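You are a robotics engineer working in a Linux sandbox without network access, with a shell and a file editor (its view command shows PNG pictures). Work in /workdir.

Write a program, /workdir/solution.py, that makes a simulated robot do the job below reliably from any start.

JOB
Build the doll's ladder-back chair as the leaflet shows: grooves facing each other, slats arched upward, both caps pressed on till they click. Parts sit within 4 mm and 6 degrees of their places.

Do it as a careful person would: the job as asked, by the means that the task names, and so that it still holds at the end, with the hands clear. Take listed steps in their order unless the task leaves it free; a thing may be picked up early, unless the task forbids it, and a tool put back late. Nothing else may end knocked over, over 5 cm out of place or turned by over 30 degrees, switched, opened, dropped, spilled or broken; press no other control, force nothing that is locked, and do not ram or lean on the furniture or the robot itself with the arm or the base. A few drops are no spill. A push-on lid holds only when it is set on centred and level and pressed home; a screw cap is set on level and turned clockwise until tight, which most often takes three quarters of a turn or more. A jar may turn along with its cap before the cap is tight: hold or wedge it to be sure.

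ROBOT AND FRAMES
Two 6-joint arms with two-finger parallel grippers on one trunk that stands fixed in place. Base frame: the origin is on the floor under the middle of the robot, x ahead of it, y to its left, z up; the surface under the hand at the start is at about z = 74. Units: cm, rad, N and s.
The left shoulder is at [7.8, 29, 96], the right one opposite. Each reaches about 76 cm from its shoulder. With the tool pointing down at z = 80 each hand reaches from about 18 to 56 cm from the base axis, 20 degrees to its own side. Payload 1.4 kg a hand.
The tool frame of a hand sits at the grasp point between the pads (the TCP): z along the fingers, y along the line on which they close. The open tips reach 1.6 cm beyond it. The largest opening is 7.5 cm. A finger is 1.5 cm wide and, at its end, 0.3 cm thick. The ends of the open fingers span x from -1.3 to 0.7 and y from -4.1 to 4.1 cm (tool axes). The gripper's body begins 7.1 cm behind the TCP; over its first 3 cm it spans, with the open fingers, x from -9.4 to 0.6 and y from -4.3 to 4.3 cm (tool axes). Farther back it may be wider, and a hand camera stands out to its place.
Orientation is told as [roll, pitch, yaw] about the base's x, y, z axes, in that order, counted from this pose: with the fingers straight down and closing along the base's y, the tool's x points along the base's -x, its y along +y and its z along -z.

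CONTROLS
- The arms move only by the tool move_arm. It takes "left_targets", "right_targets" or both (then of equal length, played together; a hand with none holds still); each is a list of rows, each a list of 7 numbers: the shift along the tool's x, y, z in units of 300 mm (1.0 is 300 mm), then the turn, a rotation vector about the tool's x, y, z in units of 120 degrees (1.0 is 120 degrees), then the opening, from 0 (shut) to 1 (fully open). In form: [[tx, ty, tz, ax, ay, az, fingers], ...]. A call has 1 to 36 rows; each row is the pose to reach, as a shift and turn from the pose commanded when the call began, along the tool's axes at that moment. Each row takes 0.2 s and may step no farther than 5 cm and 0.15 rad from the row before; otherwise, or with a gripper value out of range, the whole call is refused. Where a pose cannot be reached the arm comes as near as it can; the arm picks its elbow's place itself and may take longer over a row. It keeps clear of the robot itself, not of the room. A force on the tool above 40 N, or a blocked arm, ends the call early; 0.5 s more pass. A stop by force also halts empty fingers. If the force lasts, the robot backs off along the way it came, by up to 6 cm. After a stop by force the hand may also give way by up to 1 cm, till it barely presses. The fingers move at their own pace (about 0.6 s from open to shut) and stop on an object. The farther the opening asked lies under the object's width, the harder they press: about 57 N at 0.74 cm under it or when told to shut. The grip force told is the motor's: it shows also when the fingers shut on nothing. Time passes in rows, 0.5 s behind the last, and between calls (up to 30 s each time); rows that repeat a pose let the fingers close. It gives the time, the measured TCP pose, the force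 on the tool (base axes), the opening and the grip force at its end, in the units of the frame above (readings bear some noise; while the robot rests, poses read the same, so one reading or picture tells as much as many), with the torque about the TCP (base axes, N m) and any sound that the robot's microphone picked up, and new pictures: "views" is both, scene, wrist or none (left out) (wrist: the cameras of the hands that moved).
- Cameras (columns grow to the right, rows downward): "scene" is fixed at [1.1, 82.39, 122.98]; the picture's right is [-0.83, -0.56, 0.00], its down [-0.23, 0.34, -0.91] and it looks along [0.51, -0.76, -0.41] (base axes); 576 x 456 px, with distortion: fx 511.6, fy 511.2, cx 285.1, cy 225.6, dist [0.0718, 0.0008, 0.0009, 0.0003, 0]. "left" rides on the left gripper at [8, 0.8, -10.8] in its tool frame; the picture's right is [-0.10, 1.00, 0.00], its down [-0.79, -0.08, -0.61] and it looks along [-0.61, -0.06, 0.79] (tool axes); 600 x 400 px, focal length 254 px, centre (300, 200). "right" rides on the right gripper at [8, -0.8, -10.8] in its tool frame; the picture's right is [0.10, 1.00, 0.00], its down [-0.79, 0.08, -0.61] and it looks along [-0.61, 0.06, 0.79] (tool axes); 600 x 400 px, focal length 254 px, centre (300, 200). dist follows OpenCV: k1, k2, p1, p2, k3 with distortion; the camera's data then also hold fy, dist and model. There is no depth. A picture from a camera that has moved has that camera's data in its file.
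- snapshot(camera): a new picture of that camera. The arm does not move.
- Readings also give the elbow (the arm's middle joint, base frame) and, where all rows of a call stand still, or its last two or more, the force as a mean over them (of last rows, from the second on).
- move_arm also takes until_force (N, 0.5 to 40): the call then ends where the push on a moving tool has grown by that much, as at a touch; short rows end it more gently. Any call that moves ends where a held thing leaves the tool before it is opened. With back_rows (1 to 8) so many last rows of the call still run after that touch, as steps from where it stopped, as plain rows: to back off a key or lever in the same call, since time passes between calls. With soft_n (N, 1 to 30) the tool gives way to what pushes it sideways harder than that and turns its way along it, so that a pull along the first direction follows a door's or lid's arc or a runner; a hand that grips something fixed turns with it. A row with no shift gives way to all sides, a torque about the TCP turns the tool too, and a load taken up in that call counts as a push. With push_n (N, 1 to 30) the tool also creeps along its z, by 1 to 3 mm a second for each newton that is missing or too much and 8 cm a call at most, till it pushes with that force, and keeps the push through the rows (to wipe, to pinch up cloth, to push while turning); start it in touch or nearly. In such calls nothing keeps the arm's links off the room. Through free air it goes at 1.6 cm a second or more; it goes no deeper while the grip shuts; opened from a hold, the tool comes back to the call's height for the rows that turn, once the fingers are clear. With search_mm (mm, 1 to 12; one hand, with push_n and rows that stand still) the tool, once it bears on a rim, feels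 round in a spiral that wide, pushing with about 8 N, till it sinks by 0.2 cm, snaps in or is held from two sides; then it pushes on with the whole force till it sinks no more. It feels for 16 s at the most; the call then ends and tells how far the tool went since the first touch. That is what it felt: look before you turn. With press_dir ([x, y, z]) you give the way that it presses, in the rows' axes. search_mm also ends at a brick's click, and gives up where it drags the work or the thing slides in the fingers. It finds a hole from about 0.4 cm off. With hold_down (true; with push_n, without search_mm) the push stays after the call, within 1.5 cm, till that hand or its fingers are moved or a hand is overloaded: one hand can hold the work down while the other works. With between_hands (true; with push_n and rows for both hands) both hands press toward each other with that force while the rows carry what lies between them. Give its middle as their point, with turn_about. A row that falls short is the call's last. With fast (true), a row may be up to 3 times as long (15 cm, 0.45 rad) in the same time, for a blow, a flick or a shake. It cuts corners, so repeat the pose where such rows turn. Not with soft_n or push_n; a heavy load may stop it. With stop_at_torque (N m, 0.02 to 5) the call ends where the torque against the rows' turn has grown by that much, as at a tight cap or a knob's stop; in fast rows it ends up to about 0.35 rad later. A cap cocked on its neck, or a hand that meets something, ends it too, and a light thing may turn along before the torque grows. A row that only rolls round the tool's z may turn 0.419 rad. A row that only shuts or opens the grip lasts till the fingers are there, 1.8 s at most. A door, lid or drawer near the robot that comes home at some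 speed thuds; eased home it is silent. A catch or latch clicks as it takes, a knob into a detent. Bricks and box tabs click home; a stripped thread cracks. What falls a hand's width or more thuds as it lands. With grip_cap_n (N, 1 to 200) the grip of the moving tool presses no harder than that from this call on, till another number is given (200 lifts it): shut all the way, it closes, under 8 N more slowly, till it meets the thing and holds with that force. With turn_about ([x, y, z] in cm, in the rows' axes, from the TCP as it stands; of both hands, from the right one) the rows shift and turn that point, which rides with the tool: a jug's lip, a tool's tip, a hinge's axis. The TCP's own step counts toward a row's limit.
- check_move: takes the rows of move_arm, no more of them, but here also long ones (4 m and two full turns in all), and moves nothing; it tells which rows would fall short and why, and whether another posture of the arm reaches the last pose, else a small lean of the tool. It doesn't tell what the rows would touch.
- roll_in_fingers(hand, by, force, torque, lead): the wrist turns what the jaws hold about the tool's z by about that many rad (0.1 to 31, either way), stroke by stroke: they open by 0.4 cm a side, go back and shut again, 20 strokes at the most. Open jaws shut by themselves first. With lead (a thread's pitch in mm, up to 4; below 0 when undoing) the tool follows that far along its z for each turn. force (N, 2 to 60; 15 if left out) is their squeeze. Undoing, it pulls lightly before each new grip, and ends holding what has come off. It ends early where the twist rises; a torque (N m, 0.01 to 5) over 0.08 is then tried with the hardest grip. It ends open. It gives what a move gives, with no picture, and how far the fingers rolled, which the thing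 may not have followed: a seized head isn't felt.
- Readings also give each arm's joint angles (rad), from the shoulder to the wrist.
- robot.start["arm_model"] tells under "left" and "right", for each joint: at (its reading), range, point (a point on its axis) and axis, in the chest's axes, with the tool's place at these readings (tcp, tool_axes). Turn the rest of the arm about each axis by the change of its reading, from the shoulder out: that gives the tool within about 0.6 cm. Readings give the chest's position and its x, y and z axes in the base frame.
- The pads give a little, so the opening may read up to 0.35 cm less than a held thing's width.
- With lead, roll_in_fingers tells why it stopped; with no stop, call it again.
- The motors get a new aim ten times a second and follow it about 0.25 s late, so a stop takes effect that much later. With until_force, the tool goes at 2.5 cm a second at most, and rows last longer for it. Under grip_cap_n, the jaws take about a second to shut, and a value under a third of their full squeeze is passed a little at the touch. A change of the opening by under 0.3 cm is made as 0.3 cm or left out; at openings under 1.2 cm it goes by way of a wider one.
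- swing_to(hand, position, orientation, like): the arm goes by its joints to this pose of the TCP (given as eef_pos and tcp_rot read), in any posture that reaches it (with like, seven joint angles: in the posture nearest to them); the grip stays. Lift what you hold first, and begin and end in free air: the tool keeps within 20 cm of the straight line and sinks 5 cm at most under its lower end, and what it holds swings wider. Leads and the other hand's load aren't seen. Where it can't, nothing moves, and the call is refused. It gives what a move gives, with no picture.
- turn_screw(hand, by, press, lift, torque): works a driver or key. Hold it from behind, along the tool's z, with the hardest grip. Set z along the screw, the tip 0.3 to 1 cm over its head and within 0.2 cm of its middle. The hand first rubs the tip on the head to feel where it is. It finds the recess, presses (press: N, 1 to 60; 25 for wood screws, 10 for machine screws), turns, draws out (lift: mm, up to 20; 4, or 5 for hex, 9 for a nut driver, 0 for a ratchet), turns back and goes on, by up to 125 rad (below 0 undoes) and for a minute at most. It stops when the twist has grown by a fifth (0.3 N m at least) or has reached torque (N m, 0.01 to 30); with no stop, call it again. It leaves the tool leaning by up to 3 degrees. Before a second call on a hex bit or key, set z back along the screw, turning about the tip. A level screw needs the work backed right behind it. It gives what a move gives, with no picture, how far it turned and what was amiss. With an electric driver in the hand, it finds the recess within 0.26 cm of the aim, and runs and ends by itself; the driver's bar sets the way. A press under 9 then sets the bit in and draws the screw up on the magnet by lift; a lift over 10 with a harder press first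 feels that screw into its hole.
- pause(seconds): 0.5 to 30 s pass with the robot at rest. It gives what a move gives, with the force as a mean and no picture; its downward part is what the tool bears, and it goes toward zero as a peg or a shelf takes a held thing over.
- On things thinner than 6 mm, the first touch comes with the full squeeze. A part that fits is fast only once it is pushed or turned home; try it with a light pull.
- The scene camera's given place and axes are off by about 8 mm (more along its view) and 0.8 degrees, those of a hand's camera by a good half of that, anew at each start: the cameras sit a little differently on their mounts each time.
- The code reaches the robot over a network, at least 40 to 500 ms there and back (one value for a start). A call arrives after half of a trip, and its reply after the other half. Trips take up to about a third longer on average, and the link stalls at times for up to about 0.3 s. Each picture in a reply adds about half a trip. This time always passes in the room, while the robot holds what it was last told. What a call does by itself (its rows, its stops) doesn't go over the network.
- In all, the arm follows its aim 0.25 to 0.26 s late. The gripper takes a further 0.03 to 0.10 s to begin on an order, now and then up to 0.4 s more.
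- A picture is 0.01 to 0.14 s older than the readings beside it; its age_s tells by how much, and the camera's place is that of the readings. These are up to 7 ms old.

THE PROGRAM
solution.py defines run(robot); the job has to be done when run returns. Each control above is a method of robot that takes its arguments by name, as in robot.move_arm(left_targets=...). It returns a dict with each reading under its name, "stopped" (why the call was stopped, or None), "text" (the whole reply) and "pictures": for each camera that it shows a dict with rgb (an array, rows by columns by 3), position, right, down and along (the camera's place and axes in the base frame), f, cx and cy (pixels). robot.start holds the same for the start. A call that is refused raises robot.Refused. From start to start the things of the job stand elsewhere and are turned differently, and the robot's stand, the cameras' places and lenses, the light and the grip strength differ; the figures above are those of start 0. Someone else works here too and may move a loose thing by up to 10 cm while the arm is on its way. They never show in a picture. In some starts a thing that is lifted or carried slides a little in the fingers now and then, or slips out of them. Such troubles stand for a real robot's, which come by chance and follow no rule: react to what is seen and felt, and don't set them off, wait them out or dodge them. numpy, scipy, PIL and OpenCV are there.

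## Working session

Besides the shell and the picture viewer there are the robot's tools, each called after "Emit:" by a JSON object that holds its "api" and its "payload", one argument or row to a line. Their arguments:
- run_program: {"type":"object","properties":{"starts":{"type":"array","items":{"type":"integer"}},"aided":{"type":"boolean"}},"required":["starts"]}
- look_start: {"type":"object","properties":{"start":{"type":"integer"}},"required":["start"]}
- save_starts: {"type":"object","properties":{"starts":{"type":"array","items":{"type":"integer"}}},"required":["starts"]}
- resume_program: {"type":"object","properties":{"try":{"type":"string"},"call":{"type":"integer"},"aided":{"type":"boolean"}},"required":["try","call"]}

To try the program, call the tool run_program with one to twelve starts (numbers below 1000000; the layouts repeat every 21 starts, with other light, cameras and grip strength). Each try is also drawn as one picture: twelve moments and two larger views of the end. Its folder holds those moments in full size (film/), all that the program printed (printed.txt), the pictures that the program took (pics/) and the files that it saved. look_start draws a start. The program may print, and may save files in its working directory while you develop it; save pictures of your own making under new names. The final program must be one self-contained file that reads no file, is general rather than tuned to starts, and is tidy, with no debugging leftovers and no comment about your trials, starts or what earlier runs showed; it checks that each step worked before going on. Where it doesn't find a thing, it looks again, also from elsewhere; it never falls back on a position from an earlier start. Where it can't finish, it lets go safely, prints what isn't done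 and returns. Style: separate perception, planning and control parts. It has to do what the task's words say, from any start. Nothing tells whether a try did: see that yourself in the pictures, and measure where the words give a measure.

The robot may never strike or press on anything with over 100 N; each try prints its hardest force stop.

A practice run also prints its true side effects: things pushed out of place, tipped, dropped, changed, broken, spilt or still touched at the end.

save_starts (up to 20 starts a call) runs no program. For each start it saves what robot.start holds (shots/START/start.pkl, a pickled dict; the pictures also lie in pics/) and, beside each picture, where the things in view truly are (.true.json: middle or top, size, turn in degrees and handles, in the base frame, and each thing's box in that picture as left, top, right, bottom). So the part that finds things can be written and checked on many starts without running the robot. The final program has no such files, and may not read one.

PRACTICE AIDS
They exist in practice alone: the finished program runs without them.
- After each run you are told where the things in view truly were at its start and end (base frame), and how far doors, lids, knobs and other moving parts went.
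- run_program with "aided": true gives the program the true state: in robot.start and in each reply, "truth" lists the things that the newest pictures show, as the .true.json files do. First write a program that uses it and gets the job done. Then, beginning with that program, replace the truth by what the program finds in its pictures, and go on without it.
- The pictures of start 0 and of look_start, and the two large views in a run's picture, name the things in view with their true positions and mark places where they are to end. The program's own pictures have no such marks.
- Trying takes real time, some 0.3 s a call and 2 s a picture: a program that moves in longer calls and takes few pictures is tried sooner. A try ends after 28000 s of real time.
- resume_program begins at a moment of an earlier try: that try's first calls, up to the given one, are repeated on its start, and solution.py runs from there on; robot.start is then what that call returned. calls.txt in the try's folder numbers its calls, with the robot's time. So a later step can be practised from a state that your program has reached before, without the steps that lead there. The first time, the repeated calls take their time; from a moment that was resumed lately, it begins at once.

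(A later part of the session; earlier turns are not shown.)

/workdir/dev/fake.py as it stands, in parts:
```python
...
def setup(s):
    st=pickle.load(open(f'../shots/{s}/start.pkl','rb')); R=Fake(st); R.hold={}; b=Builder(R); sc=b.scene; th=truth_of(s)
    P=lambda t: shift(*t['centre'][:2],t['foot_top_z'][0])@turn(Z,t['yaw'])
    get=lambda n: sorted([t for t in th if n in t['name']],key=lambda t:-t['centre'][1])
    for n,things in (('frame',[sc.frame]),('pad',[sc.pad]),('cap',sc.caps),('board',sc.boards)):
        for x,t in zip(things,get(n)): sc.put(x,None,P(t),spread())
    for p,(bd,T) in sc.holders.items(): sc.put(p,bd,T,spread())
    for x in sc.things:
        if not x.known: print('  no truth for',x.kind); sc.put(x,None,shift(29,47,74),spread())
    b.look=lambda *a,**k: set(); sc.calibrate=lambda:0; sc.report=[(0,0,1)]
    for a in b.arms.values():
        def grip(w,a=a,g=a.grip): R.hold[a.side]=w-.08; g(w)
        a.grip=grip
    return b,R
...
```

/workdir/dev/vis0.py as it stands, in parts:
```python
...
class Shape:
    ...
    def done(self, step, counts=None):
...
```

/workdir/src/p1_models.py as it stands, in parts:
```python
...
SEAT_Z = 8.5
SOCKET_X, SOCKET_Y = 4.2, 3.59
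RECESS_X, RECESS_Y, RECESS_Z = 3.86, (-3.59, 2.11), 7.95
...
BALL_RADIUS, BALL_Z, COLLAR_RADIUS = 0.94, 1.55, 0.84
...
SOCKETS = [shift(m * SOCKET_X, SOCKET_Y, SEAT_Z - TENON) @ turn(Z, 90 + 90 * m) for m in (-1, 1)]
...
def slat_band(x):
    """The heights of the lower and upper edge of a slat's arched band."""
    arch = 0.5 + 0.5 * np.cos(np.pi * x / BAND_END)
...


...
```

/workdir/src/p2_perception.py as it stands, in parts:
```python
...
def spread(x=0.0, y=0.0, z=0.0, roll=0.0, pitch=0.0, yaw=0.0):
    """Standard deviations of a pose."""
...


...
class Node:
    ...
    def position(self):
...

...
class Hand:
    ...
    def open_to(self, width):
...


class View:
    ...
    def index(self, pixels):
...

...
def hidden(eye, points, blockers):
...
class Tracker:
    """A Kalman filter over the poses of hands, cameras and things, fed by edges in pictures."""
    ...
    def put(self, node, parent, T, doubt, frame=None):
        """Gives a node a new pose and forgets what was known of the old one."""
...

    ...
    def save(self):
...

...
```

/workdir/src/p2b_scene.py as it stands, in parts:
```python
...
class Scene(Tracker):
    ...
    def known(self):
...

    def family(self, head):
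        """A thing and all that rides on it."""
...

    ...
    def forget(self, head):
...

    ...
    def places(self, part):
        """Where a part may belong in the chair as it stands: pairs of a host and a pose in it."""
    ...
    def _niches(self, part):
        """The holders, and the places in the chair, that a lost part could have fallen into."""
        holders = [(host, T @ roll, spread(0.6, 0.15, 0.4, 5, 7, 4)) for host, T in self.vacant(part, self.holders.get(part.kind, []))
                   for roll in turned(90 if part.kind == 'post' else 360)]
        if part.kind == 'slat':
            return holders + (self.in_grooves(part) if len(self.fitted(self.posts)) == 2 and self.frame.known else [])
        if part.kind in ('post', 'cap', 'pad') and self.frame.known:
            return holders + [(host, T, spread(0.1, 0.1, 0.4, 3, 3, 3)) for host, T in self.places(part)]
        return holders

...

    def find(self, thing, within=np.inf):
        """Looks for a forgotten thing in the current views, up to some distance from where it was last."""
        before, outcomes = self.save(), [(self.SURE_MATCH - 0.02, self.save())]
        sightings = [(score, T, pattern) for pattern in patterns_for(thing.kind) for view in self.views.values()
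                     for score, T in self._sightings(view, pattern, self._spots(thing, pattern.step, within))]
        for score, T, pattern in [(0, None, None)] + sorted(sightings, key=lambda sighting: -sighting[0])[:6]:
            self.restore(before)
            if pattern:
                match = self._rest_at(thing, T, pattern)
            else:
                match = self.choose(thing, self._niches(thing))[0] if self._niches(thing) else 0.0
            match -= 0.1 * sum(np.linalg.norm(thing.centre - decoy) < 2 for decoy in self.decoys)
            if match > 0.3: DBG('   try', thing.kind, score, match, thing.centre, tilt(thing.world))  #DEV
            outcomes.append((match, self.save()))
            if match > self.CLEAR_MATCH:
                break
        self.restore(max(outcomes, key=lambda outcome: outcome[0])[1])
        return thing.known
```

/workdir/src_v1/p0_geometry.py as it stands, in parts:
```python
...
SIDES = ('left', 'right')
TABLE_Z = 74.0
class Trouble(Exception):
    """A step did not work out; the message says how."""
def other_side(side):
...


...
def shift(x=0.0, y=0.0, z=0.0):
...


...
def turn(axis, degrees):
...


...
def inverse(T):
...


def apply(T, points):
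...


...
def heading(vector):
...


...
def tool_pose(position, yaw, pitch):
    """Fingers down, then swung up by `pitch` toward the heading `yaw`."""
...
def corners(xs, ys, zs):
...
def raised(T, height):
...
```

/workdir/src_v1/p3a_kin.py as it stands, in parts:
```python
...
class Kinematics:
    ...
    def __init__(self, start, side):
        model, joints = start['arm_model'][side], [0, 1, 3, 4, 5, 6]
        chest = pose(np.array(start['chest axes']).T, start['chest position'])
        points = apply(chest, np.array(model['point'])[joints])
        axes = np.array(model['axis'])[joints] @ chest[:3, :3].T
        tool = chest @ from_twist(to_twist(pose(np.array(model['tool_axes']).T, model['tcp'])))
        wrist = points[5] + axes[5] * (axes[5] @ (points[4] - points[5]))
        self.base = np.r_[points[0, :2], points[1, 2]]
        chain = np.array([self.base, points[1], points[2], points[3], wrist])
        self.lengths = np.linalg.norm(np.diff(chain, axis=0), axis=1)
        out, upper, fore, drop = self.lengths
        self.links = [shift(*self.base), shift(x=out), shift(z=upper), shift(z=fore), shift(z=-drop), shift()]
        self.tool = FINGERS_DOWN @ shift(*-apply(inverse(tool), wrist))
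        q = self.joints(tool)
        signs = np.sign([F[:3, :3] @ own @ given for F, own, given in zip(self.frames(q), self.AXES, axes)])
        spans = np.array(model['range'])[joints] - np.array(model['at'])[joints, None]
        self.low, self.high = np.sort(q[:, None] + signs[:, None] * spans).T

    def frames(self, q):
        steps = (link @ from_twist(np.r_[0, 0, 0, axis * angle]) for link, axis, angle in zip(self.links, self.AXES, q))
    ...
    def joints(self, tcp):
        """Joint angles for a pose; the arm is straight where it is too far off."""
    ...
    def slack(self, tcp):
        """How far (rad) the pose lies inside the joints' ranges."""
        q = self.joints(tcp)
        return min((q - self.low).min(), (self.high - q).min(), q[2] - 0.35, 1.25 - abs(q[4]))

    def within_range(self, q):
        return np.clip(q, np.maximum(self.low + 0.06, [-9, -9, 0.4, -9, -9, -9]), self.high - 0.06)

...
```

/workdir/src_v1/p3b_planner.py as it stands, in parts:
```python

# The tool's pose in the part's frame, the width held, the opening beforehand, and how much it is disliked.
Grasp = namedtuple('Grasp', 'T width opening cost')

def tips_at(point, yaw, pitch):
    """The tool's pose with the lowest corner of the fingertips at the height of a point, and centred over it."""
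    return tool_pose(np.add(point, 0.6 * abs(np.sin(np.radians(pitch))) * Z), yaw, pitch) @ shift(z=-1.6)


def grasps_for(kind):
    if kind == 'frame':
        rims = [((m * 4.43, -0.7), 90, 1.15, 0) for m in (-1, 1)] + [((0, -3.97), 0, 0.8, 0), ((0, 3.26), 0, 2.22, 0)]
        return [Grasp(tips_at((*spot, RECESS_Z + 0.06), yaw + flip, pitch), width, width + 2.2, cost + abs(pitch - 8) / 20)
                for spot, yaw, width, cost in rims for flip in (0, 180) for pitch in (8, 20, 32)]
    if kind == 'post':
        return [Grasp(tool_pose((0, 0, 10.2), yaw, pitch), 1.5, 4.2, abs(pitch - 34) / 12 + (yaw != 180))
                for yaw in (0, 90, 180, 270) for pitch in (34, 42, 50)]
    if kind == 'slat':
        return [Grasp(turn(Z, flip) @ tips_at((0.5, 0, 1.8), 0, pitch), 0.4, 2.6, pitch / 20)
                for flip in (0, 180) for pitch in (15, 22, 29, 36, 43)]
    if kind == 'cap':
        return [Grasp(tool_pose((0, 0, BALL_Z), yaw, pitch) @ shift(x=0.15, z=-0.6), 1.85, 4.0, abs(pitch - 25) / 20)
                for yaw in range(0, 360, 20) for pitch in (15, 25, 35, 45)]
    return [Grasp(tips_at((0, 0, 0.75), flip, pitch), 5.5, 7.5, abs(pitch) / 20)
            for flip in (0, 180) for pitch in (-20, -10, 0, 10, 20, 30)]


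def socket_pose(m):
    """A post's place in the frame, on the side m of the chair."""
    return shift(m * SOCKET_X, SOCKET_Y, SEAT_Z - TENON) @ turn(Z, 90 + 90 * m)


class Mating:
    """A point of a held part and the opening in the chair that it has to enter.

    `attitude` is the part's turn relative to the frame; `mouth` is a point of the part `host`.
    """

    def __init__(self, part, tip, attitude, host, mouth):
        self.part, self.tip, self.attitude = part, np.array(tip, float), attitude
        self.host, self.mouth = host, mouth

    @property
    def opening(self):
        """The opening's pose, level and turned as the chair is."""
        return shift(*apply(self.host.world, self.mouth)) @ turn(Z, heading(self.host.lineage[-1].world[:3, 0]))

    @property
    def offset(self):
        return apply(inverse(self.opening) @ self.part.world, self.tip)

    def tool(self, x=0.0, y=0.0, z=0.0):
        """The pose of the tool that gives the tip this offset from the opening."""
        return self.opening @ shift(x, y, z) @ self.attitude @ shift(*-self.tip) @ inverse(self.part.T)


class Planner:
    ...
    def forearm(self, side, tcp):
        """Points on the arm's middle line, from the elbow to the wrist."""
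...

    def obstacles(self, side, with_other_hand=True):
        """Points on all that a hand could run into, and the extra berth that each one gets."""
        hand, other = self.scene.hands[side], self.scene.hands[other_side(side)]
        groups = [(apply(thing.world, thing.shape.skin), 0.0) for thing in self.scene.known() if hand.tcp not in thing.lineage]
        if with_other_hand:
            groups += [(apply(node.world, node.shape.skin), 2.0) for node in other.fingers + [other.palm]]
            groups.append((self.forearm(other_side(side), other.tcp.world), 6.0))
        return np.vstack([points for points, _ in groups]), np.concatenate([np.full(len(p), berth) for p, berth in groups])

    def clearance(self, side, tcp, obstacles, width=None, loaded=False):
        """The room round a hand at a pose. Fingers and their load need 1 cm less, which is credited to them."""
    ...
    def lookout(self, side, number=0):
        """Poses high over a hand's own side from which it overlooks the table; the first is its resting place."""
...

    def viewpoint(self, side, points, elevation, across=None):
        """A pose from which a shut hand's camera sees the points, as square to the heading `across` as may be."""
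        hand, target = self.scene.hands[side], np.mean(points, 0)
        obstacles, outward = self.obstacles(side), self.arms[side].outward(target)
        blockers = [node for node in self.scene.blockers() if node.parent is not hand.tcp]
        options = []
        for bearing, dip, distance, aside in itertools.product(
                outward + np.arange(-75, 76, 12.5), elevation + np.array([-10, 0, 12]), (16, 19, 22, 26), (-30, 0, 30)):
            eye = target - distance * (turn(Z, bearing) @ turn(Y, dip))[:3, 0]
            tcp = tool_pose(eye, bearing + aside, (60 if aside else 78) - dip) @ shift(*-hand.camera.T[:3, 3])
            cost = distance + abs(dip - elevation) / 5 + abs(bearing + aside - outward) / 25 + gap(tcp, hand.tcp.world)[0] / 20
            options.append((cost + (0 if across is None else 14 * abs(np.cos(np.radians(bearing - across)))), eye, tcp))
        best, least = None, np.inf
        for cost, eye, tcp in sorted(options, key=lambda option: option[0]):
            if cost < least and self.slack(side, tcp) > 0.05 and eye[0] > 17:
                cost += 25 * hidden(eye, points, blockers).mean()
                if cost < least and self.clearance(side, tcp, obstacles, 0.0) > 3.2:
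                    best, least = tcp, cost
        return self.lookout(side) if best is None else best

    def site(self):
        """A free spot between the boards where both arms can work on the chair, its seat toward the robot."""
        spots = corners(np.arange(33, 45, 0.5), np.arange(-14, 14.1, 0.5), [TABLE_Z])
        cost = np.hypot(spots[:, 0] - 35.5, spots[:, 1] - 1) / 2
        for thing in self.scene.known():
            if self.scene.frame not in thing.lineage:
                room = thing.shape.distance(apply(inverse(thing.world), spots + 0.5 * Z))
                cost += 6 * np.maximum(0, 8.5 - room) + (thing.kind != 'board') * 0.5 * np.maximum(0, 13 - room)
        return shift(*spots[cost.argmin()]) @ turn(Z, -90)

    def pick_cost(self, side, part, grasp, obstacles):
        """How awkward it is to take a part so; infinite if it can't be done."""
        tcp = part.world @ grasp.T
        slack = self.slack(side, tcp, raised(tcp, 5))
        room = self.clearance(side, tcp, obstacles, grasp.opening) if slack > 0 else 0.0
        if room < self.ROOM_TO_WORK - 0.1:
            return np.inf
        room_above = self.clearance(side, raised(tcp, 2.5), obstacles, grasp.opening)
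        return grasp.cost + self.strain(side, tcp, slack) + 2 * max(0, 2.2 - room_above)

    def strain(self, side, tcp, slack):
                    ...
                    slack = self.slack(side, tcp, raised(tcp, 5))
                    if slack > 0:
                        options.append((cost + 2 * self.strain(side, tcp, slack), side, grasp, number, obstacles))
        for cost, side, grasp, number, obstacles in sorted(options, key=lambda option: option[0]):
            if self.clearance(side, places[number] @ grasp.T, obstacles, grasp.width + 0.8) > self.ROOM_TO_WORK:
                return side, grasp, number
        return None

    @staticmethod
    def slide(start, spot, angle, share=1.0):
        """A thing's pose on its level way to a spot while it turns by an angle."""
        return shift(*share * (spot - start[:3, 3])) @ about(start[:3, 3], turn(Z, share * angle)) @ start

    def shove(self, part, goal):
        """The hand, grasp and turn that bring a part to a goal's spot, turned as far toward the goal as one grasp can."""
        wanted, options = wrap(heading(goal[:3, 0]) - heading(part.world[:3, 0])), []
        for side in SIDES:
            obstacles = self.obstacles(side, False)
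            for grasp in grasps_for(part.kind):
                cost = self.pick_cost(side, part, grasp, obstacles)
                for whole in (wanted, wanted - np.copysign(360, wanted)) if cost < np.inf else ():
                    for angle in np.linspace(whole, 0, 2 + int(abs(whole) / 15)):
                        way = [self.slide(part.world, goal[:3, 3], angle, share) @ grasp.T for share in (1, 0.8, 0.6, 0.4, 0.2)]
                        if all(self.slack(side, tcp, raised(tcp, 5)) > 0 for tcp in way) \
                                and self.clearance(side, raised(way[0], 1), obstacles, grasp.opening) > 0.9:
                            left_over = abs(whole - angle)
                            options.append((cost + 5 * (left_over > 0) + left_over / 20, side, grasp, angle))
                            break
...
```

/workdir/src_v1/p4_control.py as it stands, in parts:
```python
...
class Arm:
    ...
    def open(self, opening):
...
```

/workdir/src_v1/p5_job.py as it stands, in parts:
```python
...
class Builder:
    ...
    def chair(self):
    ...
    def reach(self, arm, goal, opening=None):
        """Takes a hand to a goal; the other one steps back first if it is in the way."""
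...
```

```bash
cd /workdir && python - <<'E'
p='src/p2b_scene.py'; s=open(p).read()
s=s.replace("if part.kind in ('post', 'cap', 'pad') and self.frame.known:","if part.kind in ('post', 'cap') and self.frame.known:")
s=s.replace('''    def find(self, thing, within=np.inf):
        """Looks for a forgotten thing in the current views, up to some distance from where it was last."""
        before, outcomes = self.save(), [(self.SURE_MATCH - 0.02, self.save())]
''','''    def find(self, thing, within=np.inf, least=Tracker.SURE_MATCH):
        """Looks for a thing in the current views, up to some distance from where it was last."""
        self.forget(thing)
        before, outcomes = self.save(), [(least, self.save())]
''')
open(p,'w').write(s)

p='src/p3a_kin.py'; s=open(p).read()
s=s.replace('''signs[:, None] * spans).T
''','''signs[:, None] * spans).T
        self.low[1] = max(self.low[1], -1.0)        # leaning back farther, the arm meets the trunk
''')
s=s.replace("q[2] - 0.35, 1.25","q[2] - 0.4, 1.25").replace("[-9, -9, 0.4, -9, -9, -9]","[-9, -9, 0.5, -9, -9, -9]")
open(p,'w').write(s)

p='src/p3b_planner.py'; s=open(p).read()
a=s.index("# The tool's pose in the part's frame"); b=s.index('def tips_at')
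s=s[:a]+'''# The tool's pose in the part's frame, the width held, the opening beforehand, how much it is disliked,
# and how far the shutting fingers lean the part over.
Grasp = namedtuple('Grasp', 'T width opening cost lean', defaults=[np.eye(4)])


'''+s[b:]
a=s.index('def grasps_for'); b=s.index('class Mating')
s=s[:a]+'''def grasps_for(kind):
    """The grasps from above, by which a part is put in and pressed home."""
    if kind == 'frame':
        rims = [((m * 4.43, -0.7), 90, 1.15) for m in (-1, 1)] + [((0, -3.97), 0, 0.8), ((0, 3.26), 0, 2.22)]
        return [Grasp(tips_at((*spot, RECESS_Z + 0.06), yaw + flip, pitch), width, width + 2.2, abs(pitch - 14) / 20)
                for spot, yaw, width in rims for flip in (0, 180) for pitch in (8, 20, 32)]
    if kind == 'post':
        return [Grasp(tool_pose((0, 0, 10.2), yaw, pitch), 1.5, 4.2, abs(pitch - 34) / 12 + (yaw != 180))
                for yaw in (0, 90, 180, 270) for pitch in (34, 42, 50)]
    if kind == 'slat':
        return [Grasp(way @ tips_at((0.5, 0, 1.8), 0, pitch), 0.4, 2.6, pitch / 20 + abs(lean) / 2, turn(X, lean))
                for way in EITHER_WAY for pitch in (15, 22, 29, 36, 43) for lean in (0, -6, 6, -12, 12)]
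    if kind == 'cap':
        return [Grasp(tool_pose(BALL_Z * Z, yaw, pitch) @ shift(x=0.15, z=-0.6), 1.85, 4.0, abs(pitch - 25) / 20)
                for yaw in range(0, 360, 20) for pitch in (15, 25, 35, 45)]
    return [Grasp(way @ tips_at((0, 0, 0.75), 0, pitch), 5.5, 7.5, abs(pitch - 10) / 20)
            for way in EITHER_WAY for pitch in (-20, -10, 0, 10, 20, 30)]


def side_grasps_for(kind):
    """The grasps by which a part that lies on its side is taken up."""
    if kind == 'post':
        return [Grasp(tool_pose(height * Z, yaw, 90) @ way @ shift(z=-1.05), 1.5, 4.2, abs(height - 5) / 2)
                for height in (3.2, 5) for yaw in (0, 90, 180, 270) for way in EITHER_WAY]
    if kind == 'slat':
        spots = [shift(m * 1.9, 0, slat_band(1.9).mean()) @ turn(Y, m * 28) for m in (-1, 1)]
        return [Grasp(spot @ turn(X, face) @ way @ shift(z=-1.4), 1.1, 2.8, 0.0)
                for spot in spots for face in (-90, 90) for way in EITHER_WAY]
    if kind == 'cap':
        return [Grasp(tool_pose(BALL_Z * Z, yaw, pitch) @ shift(x=0.15, z=-1.0), 1.85, 4.0, 2 + pitch / 30)
                for yaw in range(0, 360, 20) for pitch in (70, 80, 90, 100)]
    return []


'''+s[b:]

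s=s.replace('''    def obstacles(self, side, with_other_hand=True):
        """Points on all that a hand could run into, and the extra berth that each one gets."""
        hand, other = self.scene.hands[side], self.scene.hands[other_side(side)]
        groups = [(apply(thing.world, thing.shape.skin), 0.0) for thing in self.scene.known() if hand.tcp not in thing.lineage]
''','''    def obstacles(self, side, with_other_hand=True):
        """Points on all that a hand could run into, and the extra berth that each one gets."""
        other = self.scene.hands[other_side(side)]
        groups = [(apply(thing.world, thing.shape.skin), 0.0) for thing in self.scene.known()
                  if not thing.held or (with_other_hand and other.tcp in thing.lineage)]
''')
a=s.index('    def viewpoint'); b=s.index('    @staticmethod')
s=s[:a]+'''    def viewpoint(self, side, points, elevation, across=None):
        """A pose from which a shut hand's camera sees the points and the chair, as square to the heading `across` as may be."""
        hand, target = self.scene.hands[side], np.mean(points, 0)
        obstacles, outward = self.obstacles(side), self.arms[side].outward(target)
        blockers = [node for node in self.scene.blockers() if node.parent is not hand.tcp]
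        seat = apply(self.scene.frame.world, corners((-5, 5), (-4, 4), [SEAT_Z]))
        options = []
        for bearing, dip, distance, aside, above in itertools.product(
                outward + np.arange(-75, 76, 12.5), elevation + np.array([-10, 0, 12]), (16, 19, 22, 26), (-30, 0, 30), (2, 14, 26)):
            eye = target - distance * (turn(Z, bearing) @ turn(Y, dip))[:3, 0]
            tcp = tool_pose(eye, bearing + aside, 52 + above - dip) @ shift(*-hand.camera.T[:3, 3])
            cost = distance + abs(dip - elevation) / 5 + abs(bearing + aside - outward) / 25 + np.linalg.norm(eye - hand.camera.position) / 20
            if aside or above > 10:
                options.append((cost + (0 if across is None else 14 * abs(np.cos(np.radians(bearing - across)))), eye, tcp))
        best, least = self.lookout(side), np.inf
        for cost, eye, tcp in sorted(options, key=lambda option: option[0]):
            if cost < least and self.slack(side, tcp) > 0.05 and eye[0] > 17:
                x, y, depth = apply(inverse(tcp @ hand.camera.T), seat).T
                cost += 25 * hidden(eye, points, blockers).mean() + 8 * np.mean((abs(x) > 1.1 * depth) | (abs(y) > 0.72 * depth))
                if cost < least and self.clearance(side, tcp, obstacles, 0.0) > 3.2:
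                    best, least = tcp, cost
        return best

    def site(self):
        """A free spot between the boards where both arms can work on the chair."""
        spots = corners(np.arange(33, 45, 0.5), np.arange(-14, 14.1, 0.5), [TABLE_Z])
        cost = np.hypot(spots[:, 0] - 35.5, spots[:, 1] - 1) / 2
        for thing in self.scene.known():
            if self.scene.frame not in thing.lineage and not thing.held:
                room = thing.shape.distance(apply(inverse(thing.world), spots + 0.5 * Z))
                cost += 6 * np.maximum(0, 8.5 - room) + (thing.kind != 'board') * 0.5 * np.maximum(0, 13 - room)
        return spots[cost.argmin()]

    def chair_heading(self, spot, for_posts):
        """For the posts the chair faces the robot; later its back lies in line with the left arm."""
        out = (spot - self.arms['left'].base)[:2]
        return -90.0 if for_posts else heading(out) + np.degrees(np.arcsin(SOCKET_Y / np.linalg.norm(out)))

    def strain(self, side, tcp, leeway=0.0):
        """Grows as a pose nears the joints' ends, lies far out or leans out of the arm's plane; infinite out of reach."""
        arm, slack = self.arms[side], self.slack(side, tcp, raised(tcp, 5)) + leeway
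        if slack <= 0:
            return np.inf
        return 0.2 / (slack + 0.05) + np.linalg.norm(tcp[:2, 3] - arm.base[:2]) / 15 + abs(arm.joints(tcp)[4])

    def pick_cost(self, side, part, grasp, obstacles):
        """How awkward it is to take a part so; infinite if it can't be done."""
        tcp = part.world @ grasp.lean @ grasp.T
        strain = self.strain(side, tcp) if tcp[2, 2] < -0.5 else np.inf
        if strain == np.inf or self.clearance(side, raised(tcp, 0.3), obstacles, grasp.opening) < self.ROOM_TO_WORK:
            return np.inf
        room_above = self.clearance(side, raised(tcp, 2.5), obstacles, grasp.opening)
        return grasp.cost + strain + 2 * max(0, 2.2 - room_above) + 3 * abs(tcp[2, 1])

    def picks(self, part, grasps):
        """The cost, hand and grasp of each way in which an empty hand can take a part, the easiest first."""
        options = []
        for side, hand in self.scene.hands.items():
            if not self.scene.family(hand.tcp):
                obstacles = self.obstacles(side, False)
                options += [(self.pick_cost(side, part, grasp, obstacles), side, grasp) for grasp in grasps]
        return sorted((option for option in options if option[0] < np.inf), key=lambda option: option[0])

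    def best_place(self, side, grasp, places, leeway=0.0):
        """The cost and number of the place to which a hand most easily brings what it holds so."""
        obstacles = self.obstacles(side, False)
        for strain, number in sorted((self.strain(side, place @ grasp.T, leeway / 10), n) for n, place in enumerate(places)):
            if strain < np.inf and self.clearance(side, places[number] @ grasp.T, obstacles, grasp.width + 0.8) > self.ROOM_TO_WORK - leeway:
                return 2 * strain, number
        return np.inf, None

    def transfer(self, part, grasps, places):
        """The best hand and grasp to take a part to one of the places; None if there is none."""
        best, least = None, np.inf
        for cost, side, grasp in self.picks(part, grasps):
            cost += self.best_place(side, grasp, places)[0] if cost + 4 < least else np.inf
            if cost < least:
                best, least = (side, grasp), cost
        return best

    def _room_between(self, giver, held, grasp):
        """The room between two hands on one part."""
        giving, taking = self.scene.hands[giver], self.scene.hands[other_side(giver)]
        points = np.vstack([apply(held @ node.T, node.shape.skin) for node in giving.fingers + [giving.palm]])
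        points = apply(inverse(grasp.T), points)
        rooms = [finger.shape.distance(points - m * width / 2 * Y).min()
                 for m, finger in zip((-1, 1), taking.fingers) for width in (grasp.width, grasp.opening)]
        return min(rooms + [taking.palm.shape.distance(points).min() - 1])

    def meeting(self, giver, part, grasps):
        """Where one hand can hold out a part for the other: the giver's pose and the taker's grasp, or None."""
        taker, held, options = other_side(giver), inverse(part.T), []
        grasps = [grasp for grasp in grasps if self._room_between(giver, held, grasp) > 0.45]
        m = 1 if taker == 'left' else -1
        for _ in range(6000 * bool(grasps)):
            grasp = grasps[self.scene.random.integers(len(grasps))]
            *position, yaw, pitch, roll = self.scene.random.uniform((30, -22, 88, -20, 0, -100), (55, 22, 112, 110, 85, 100))
            taking = tool_pose(position, -m * yaw, pitch) @ turn(Z, roll)
            giving = taking @ inverse(grasp.T) @ held
            cost = self.strain(giver, giving) if giving[2, 2] < 0.2 else np.inf
            if cost < np.inf:
                cost += self.strain(taker, taking) + self.strain(taker, taking @ shift(z=-5)) + grasp.cost + position[2] / 8
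                options.append((cost, giving, taking, grasp))
        obstacles = self.obstacles(giver, False)
        for cost, giving, taking, grasp in sorted(options, key=lambda option: option[0]):
            ends = ((giver, giving), (taker, taking), (taker, taking @ shift(z=-5)))
            if cost < np.inf and min(self.clearance(side, tcp, obstacles, grasp.opening, True) for side, tcp in ends) > 3.5 \\
                    and cdist(self.forearm(giver, giving), self.forearm(taker, taking)).min() > 14:
                return giving, grasp
        return None

'''+s[b:]
a=s.index('    def shove')
s=s[:a]+'''    def shove(self, part, grasps, goal):
        """The hand, grasp and turn that bring a part to a goal's spot, turned as far toward the goal as one grasp can."""
        wanted, options = heading((goal @ inverse(part.world))[:3, 0]), []
        for cost, side, grasp in self.picks(part, grasps):
            obstacles = self.obstacles(side, False)
            for whole in (wanted, wanted - np.copysign(360, wanted)):
                for angle in np.linspace(whole, 0, 2 + int(abs(whole) / 15)):
                    way = [self.slide(part.world, goal[:3, 3], angle, share) @ grasp.T for share in (1, 0.8, 0.6, 0.4, 0.2)]
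                    if all(self.strain(side, tcp) < np.inf for tcp in way) \\
                            and self.clearance(side, raised(way[0], 1), obstacles, grasp.opening) > 0.9:
                        left_over = abs(whole - angle)
                        options.append((cost + 5 * (left_over > 0) + left_over / 20, side, grasp, angle))
                        break
        if not options:
            raise Trouble(f'no hand can take the {part.kind} as it lies')
        return min(options, key=lambda option: option[0])[1:]
'''
open(p,'w').write(s)
E
cd dev; export OMP_NUM_THREADS=1 OPENBLAS_NUM_THREADS=1; sed -i 's/    for p,(bd,T) in sc.holders.items(): sc.put(p,bd,T,spread())/    for p in sc.posts+sc.slats: p.known=True/' fake.py; cat > t3.py <<'E'
from fake import *
b,R=setup(0); sc=b.scene; P=b.planner
sc.put(sc.frame,None,shift(35.5,1,74)@turn(Z,-42),spread())
for p,S in zip(sc.posts,SOCKETS): sc.put(p,sc.frame,S,spread())
for part in (sc.slats[0],sc.posts[0]):
  for giver in SIDES[:1]:
    for g in side_grasps_for(part.kind)[-8:]:
        sc.put(part,sc.hands[giver].tcp,inverse(g.T),spread()); sc.hands[giver].open_to(g.width)
        gs=[x for x in grasps_for(part.kind) if np.allclose(x.lean,np.eye(4))]
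        t=time.time(); m=P.meeting(giver,part,gs)
        print(part.kind,giver,np.array([P._room_between(giver,g.T,x) for x in gs]).round(1),'%.1fs'%(time.time()-t),m and (m[0][:3,3],P.arms[giver].joints(m[0]),P.arms['right'].joints(m[0]@part.T@m[1].T)))
    sc.put(part,None,shift(50,50,74),spread())
E
python t3.py
```

```text
slat left [0.8 0.8 0.7 0.5 0.2 0.2 0.3 0.5 0.6 0.6] 2.4s (array([ 35.27, -18.97,  92.35]), array([-0.8 ,  0.86,  0.89, -2.31, -0.62,  1.32]), array([-0.07, -0.33,  2.34, -2.7 ,  0.59, -0.52]))
slat left [-0.1 -0.1 -0.1 -0.1 -0.1 -0.   0.   0.   0.1  0.1] 0.0s None
slat left [0.8 0.8 0.7 0.5 0.2 0.2 0.4 0.5 0.6 0.6] 2.1s (array([ 31.74, -14.58,  91.45]), array([-1.2 ,  0.68,  2.07, -4.22,  0.23, -1.71]), array([ 0.44,  0.1 ,  1.7 , -2.09,  0.14,  0.12]))
slat left [-0.1 -0.1 -0.1 -0.1 -0.1 -0.   0.   0.   0.1  0.1] 0.0s None
slat left [-0.   0.   0.   0.1  0.1 -0.1 -0.1 -0.1 -0.1 -0.1] 0.0s None
slat left [0.2 0.4 0.5 0.6 0.6 0.8 0.8 0.7 0.5 0.2] 1.5s (array([ 28.61, -13.48,  90.13]), array([-1.25,  0.65,  2.17, -4.24,  0.22, -1.7 ]), array([ 0.49,  0.14,  1.71, -2.03,  0.16,  0.02]))
slat left [-0.   0.   0.   0.1  0.1 -0.1 -0.1 -0.1 -0.1 -0.1] 0.0s None
slat left [0.2 0.3 0.5 0.6 0.6 0.8 0.8 0.7 0.5 0.2] 1.7s (array([ 35.04,  -4.76, 104.84]), array([-0.59,  0.17,  1.5 , -2.44, -0.6 ,  1.19]), array([ 0.59, -0.4 ,  1.98, -2.59,  0.08, -0.72]))
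post left [-0.9 -1.9 -1.2  0.7  0.7  0.7  1.8  1.6  1.5  0.7  0.7  0.7] 1.9s (array([ 28.47, -15.76,  85.89]), array([-0.96,  0.69,  2.03, -4.12, -0.34,  0.66]), array([ 0.38,  0.14,  1.76, -2.08,  0.15, -0.13]))
post left [-1.6 -1.8 -1.7  2.5  2.2  2.2  2.4  2.2  2.2  2.5  2.2  2.2] 1.5s (array([34.34, 19.07, 90.35]), array([ 0.17,  0.47,  1.8 , -1.87, -0.89,  1.22]), array([ 0.98,  0.46,  1.37, -2.56, -0.17, -1.2 ]))
post left [ 0.7  0.7  0.7 -0.9 -1.9 -1.2  0.7  0.7  0.7  1.8  1.6  1.5] 1.8s (array([32.07, -9.18, 89.71]), array([-1.09,  0.38,  2.21, -3.95,  0.34,  0.13]), array([ 0.48,  0.01,  1.75, -2.23,  0.34,  0.22]))
post left [ 2.5  2.2  2.2 -1.6 -1.8 -1.7  2.5  2.2  2.2  2.4  2.2  2.2] 2.1s (array([32.89, 16.05, 90.62]), array([-0.  ,  0.41,  1.72, -1.79, -0.7 ,  1.3 ]), array([ 0.99,  0.26,  1.78, -2.89, -0.21, -1.43]))
post left [ 1.8  1.6  1.5  0.7  0.7  0.7 -0.9 -1.9 -1.2  0.7  0.7  0.7] 2.0s (array([30.61, -9.51, 90.17]), array([-0.87,  0.61,  1.16, -2.12, -0.52, -0.42]), array([ 0.07, -0.11,  2.27, -2.75,  0.79, -0.69]))
post left [ 2.4  2.2  2.2  2.5  2.2  2.2 -1.6 -1.8 -1.7  2.5  2.2  2.2] 1.6s (array([ 33.99,  20.55, 100.66]), array([ 0.  , -0.25,  1.83, -1.9 , -0.33,  1.66]), array([ 0.92,  0.29,  1.92, -3.67,  0.07, -1.12]))
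post left [ 0.7  0.7  0.7  1.8  1.6  1.5  0.7  0.7  0.7 -0.9 -1.9 -1.2] 2.0s (array([ 30.82, -18.82,  92.45]), array([-1.19,  0.52,  1.88, -3.8 ,  0.27, -0.08]), array([ 0.14, -0.4 ,  2.03, -2.23,  0.44,  0.32]))
post left [ 2.5  2.2  2.2  2.4  2.2  2.2  2.5  2.2  2.2 -1.6 -1.8 -1.7] 1.6s (array([36.73, 18.58, 90.85]), array([-0.22,  0.31,  1.52, -1.92, -0.16,  0.39]), array([ 1.31,  0.84,  1.82, -4.13, -0.55,  1.68]))
```

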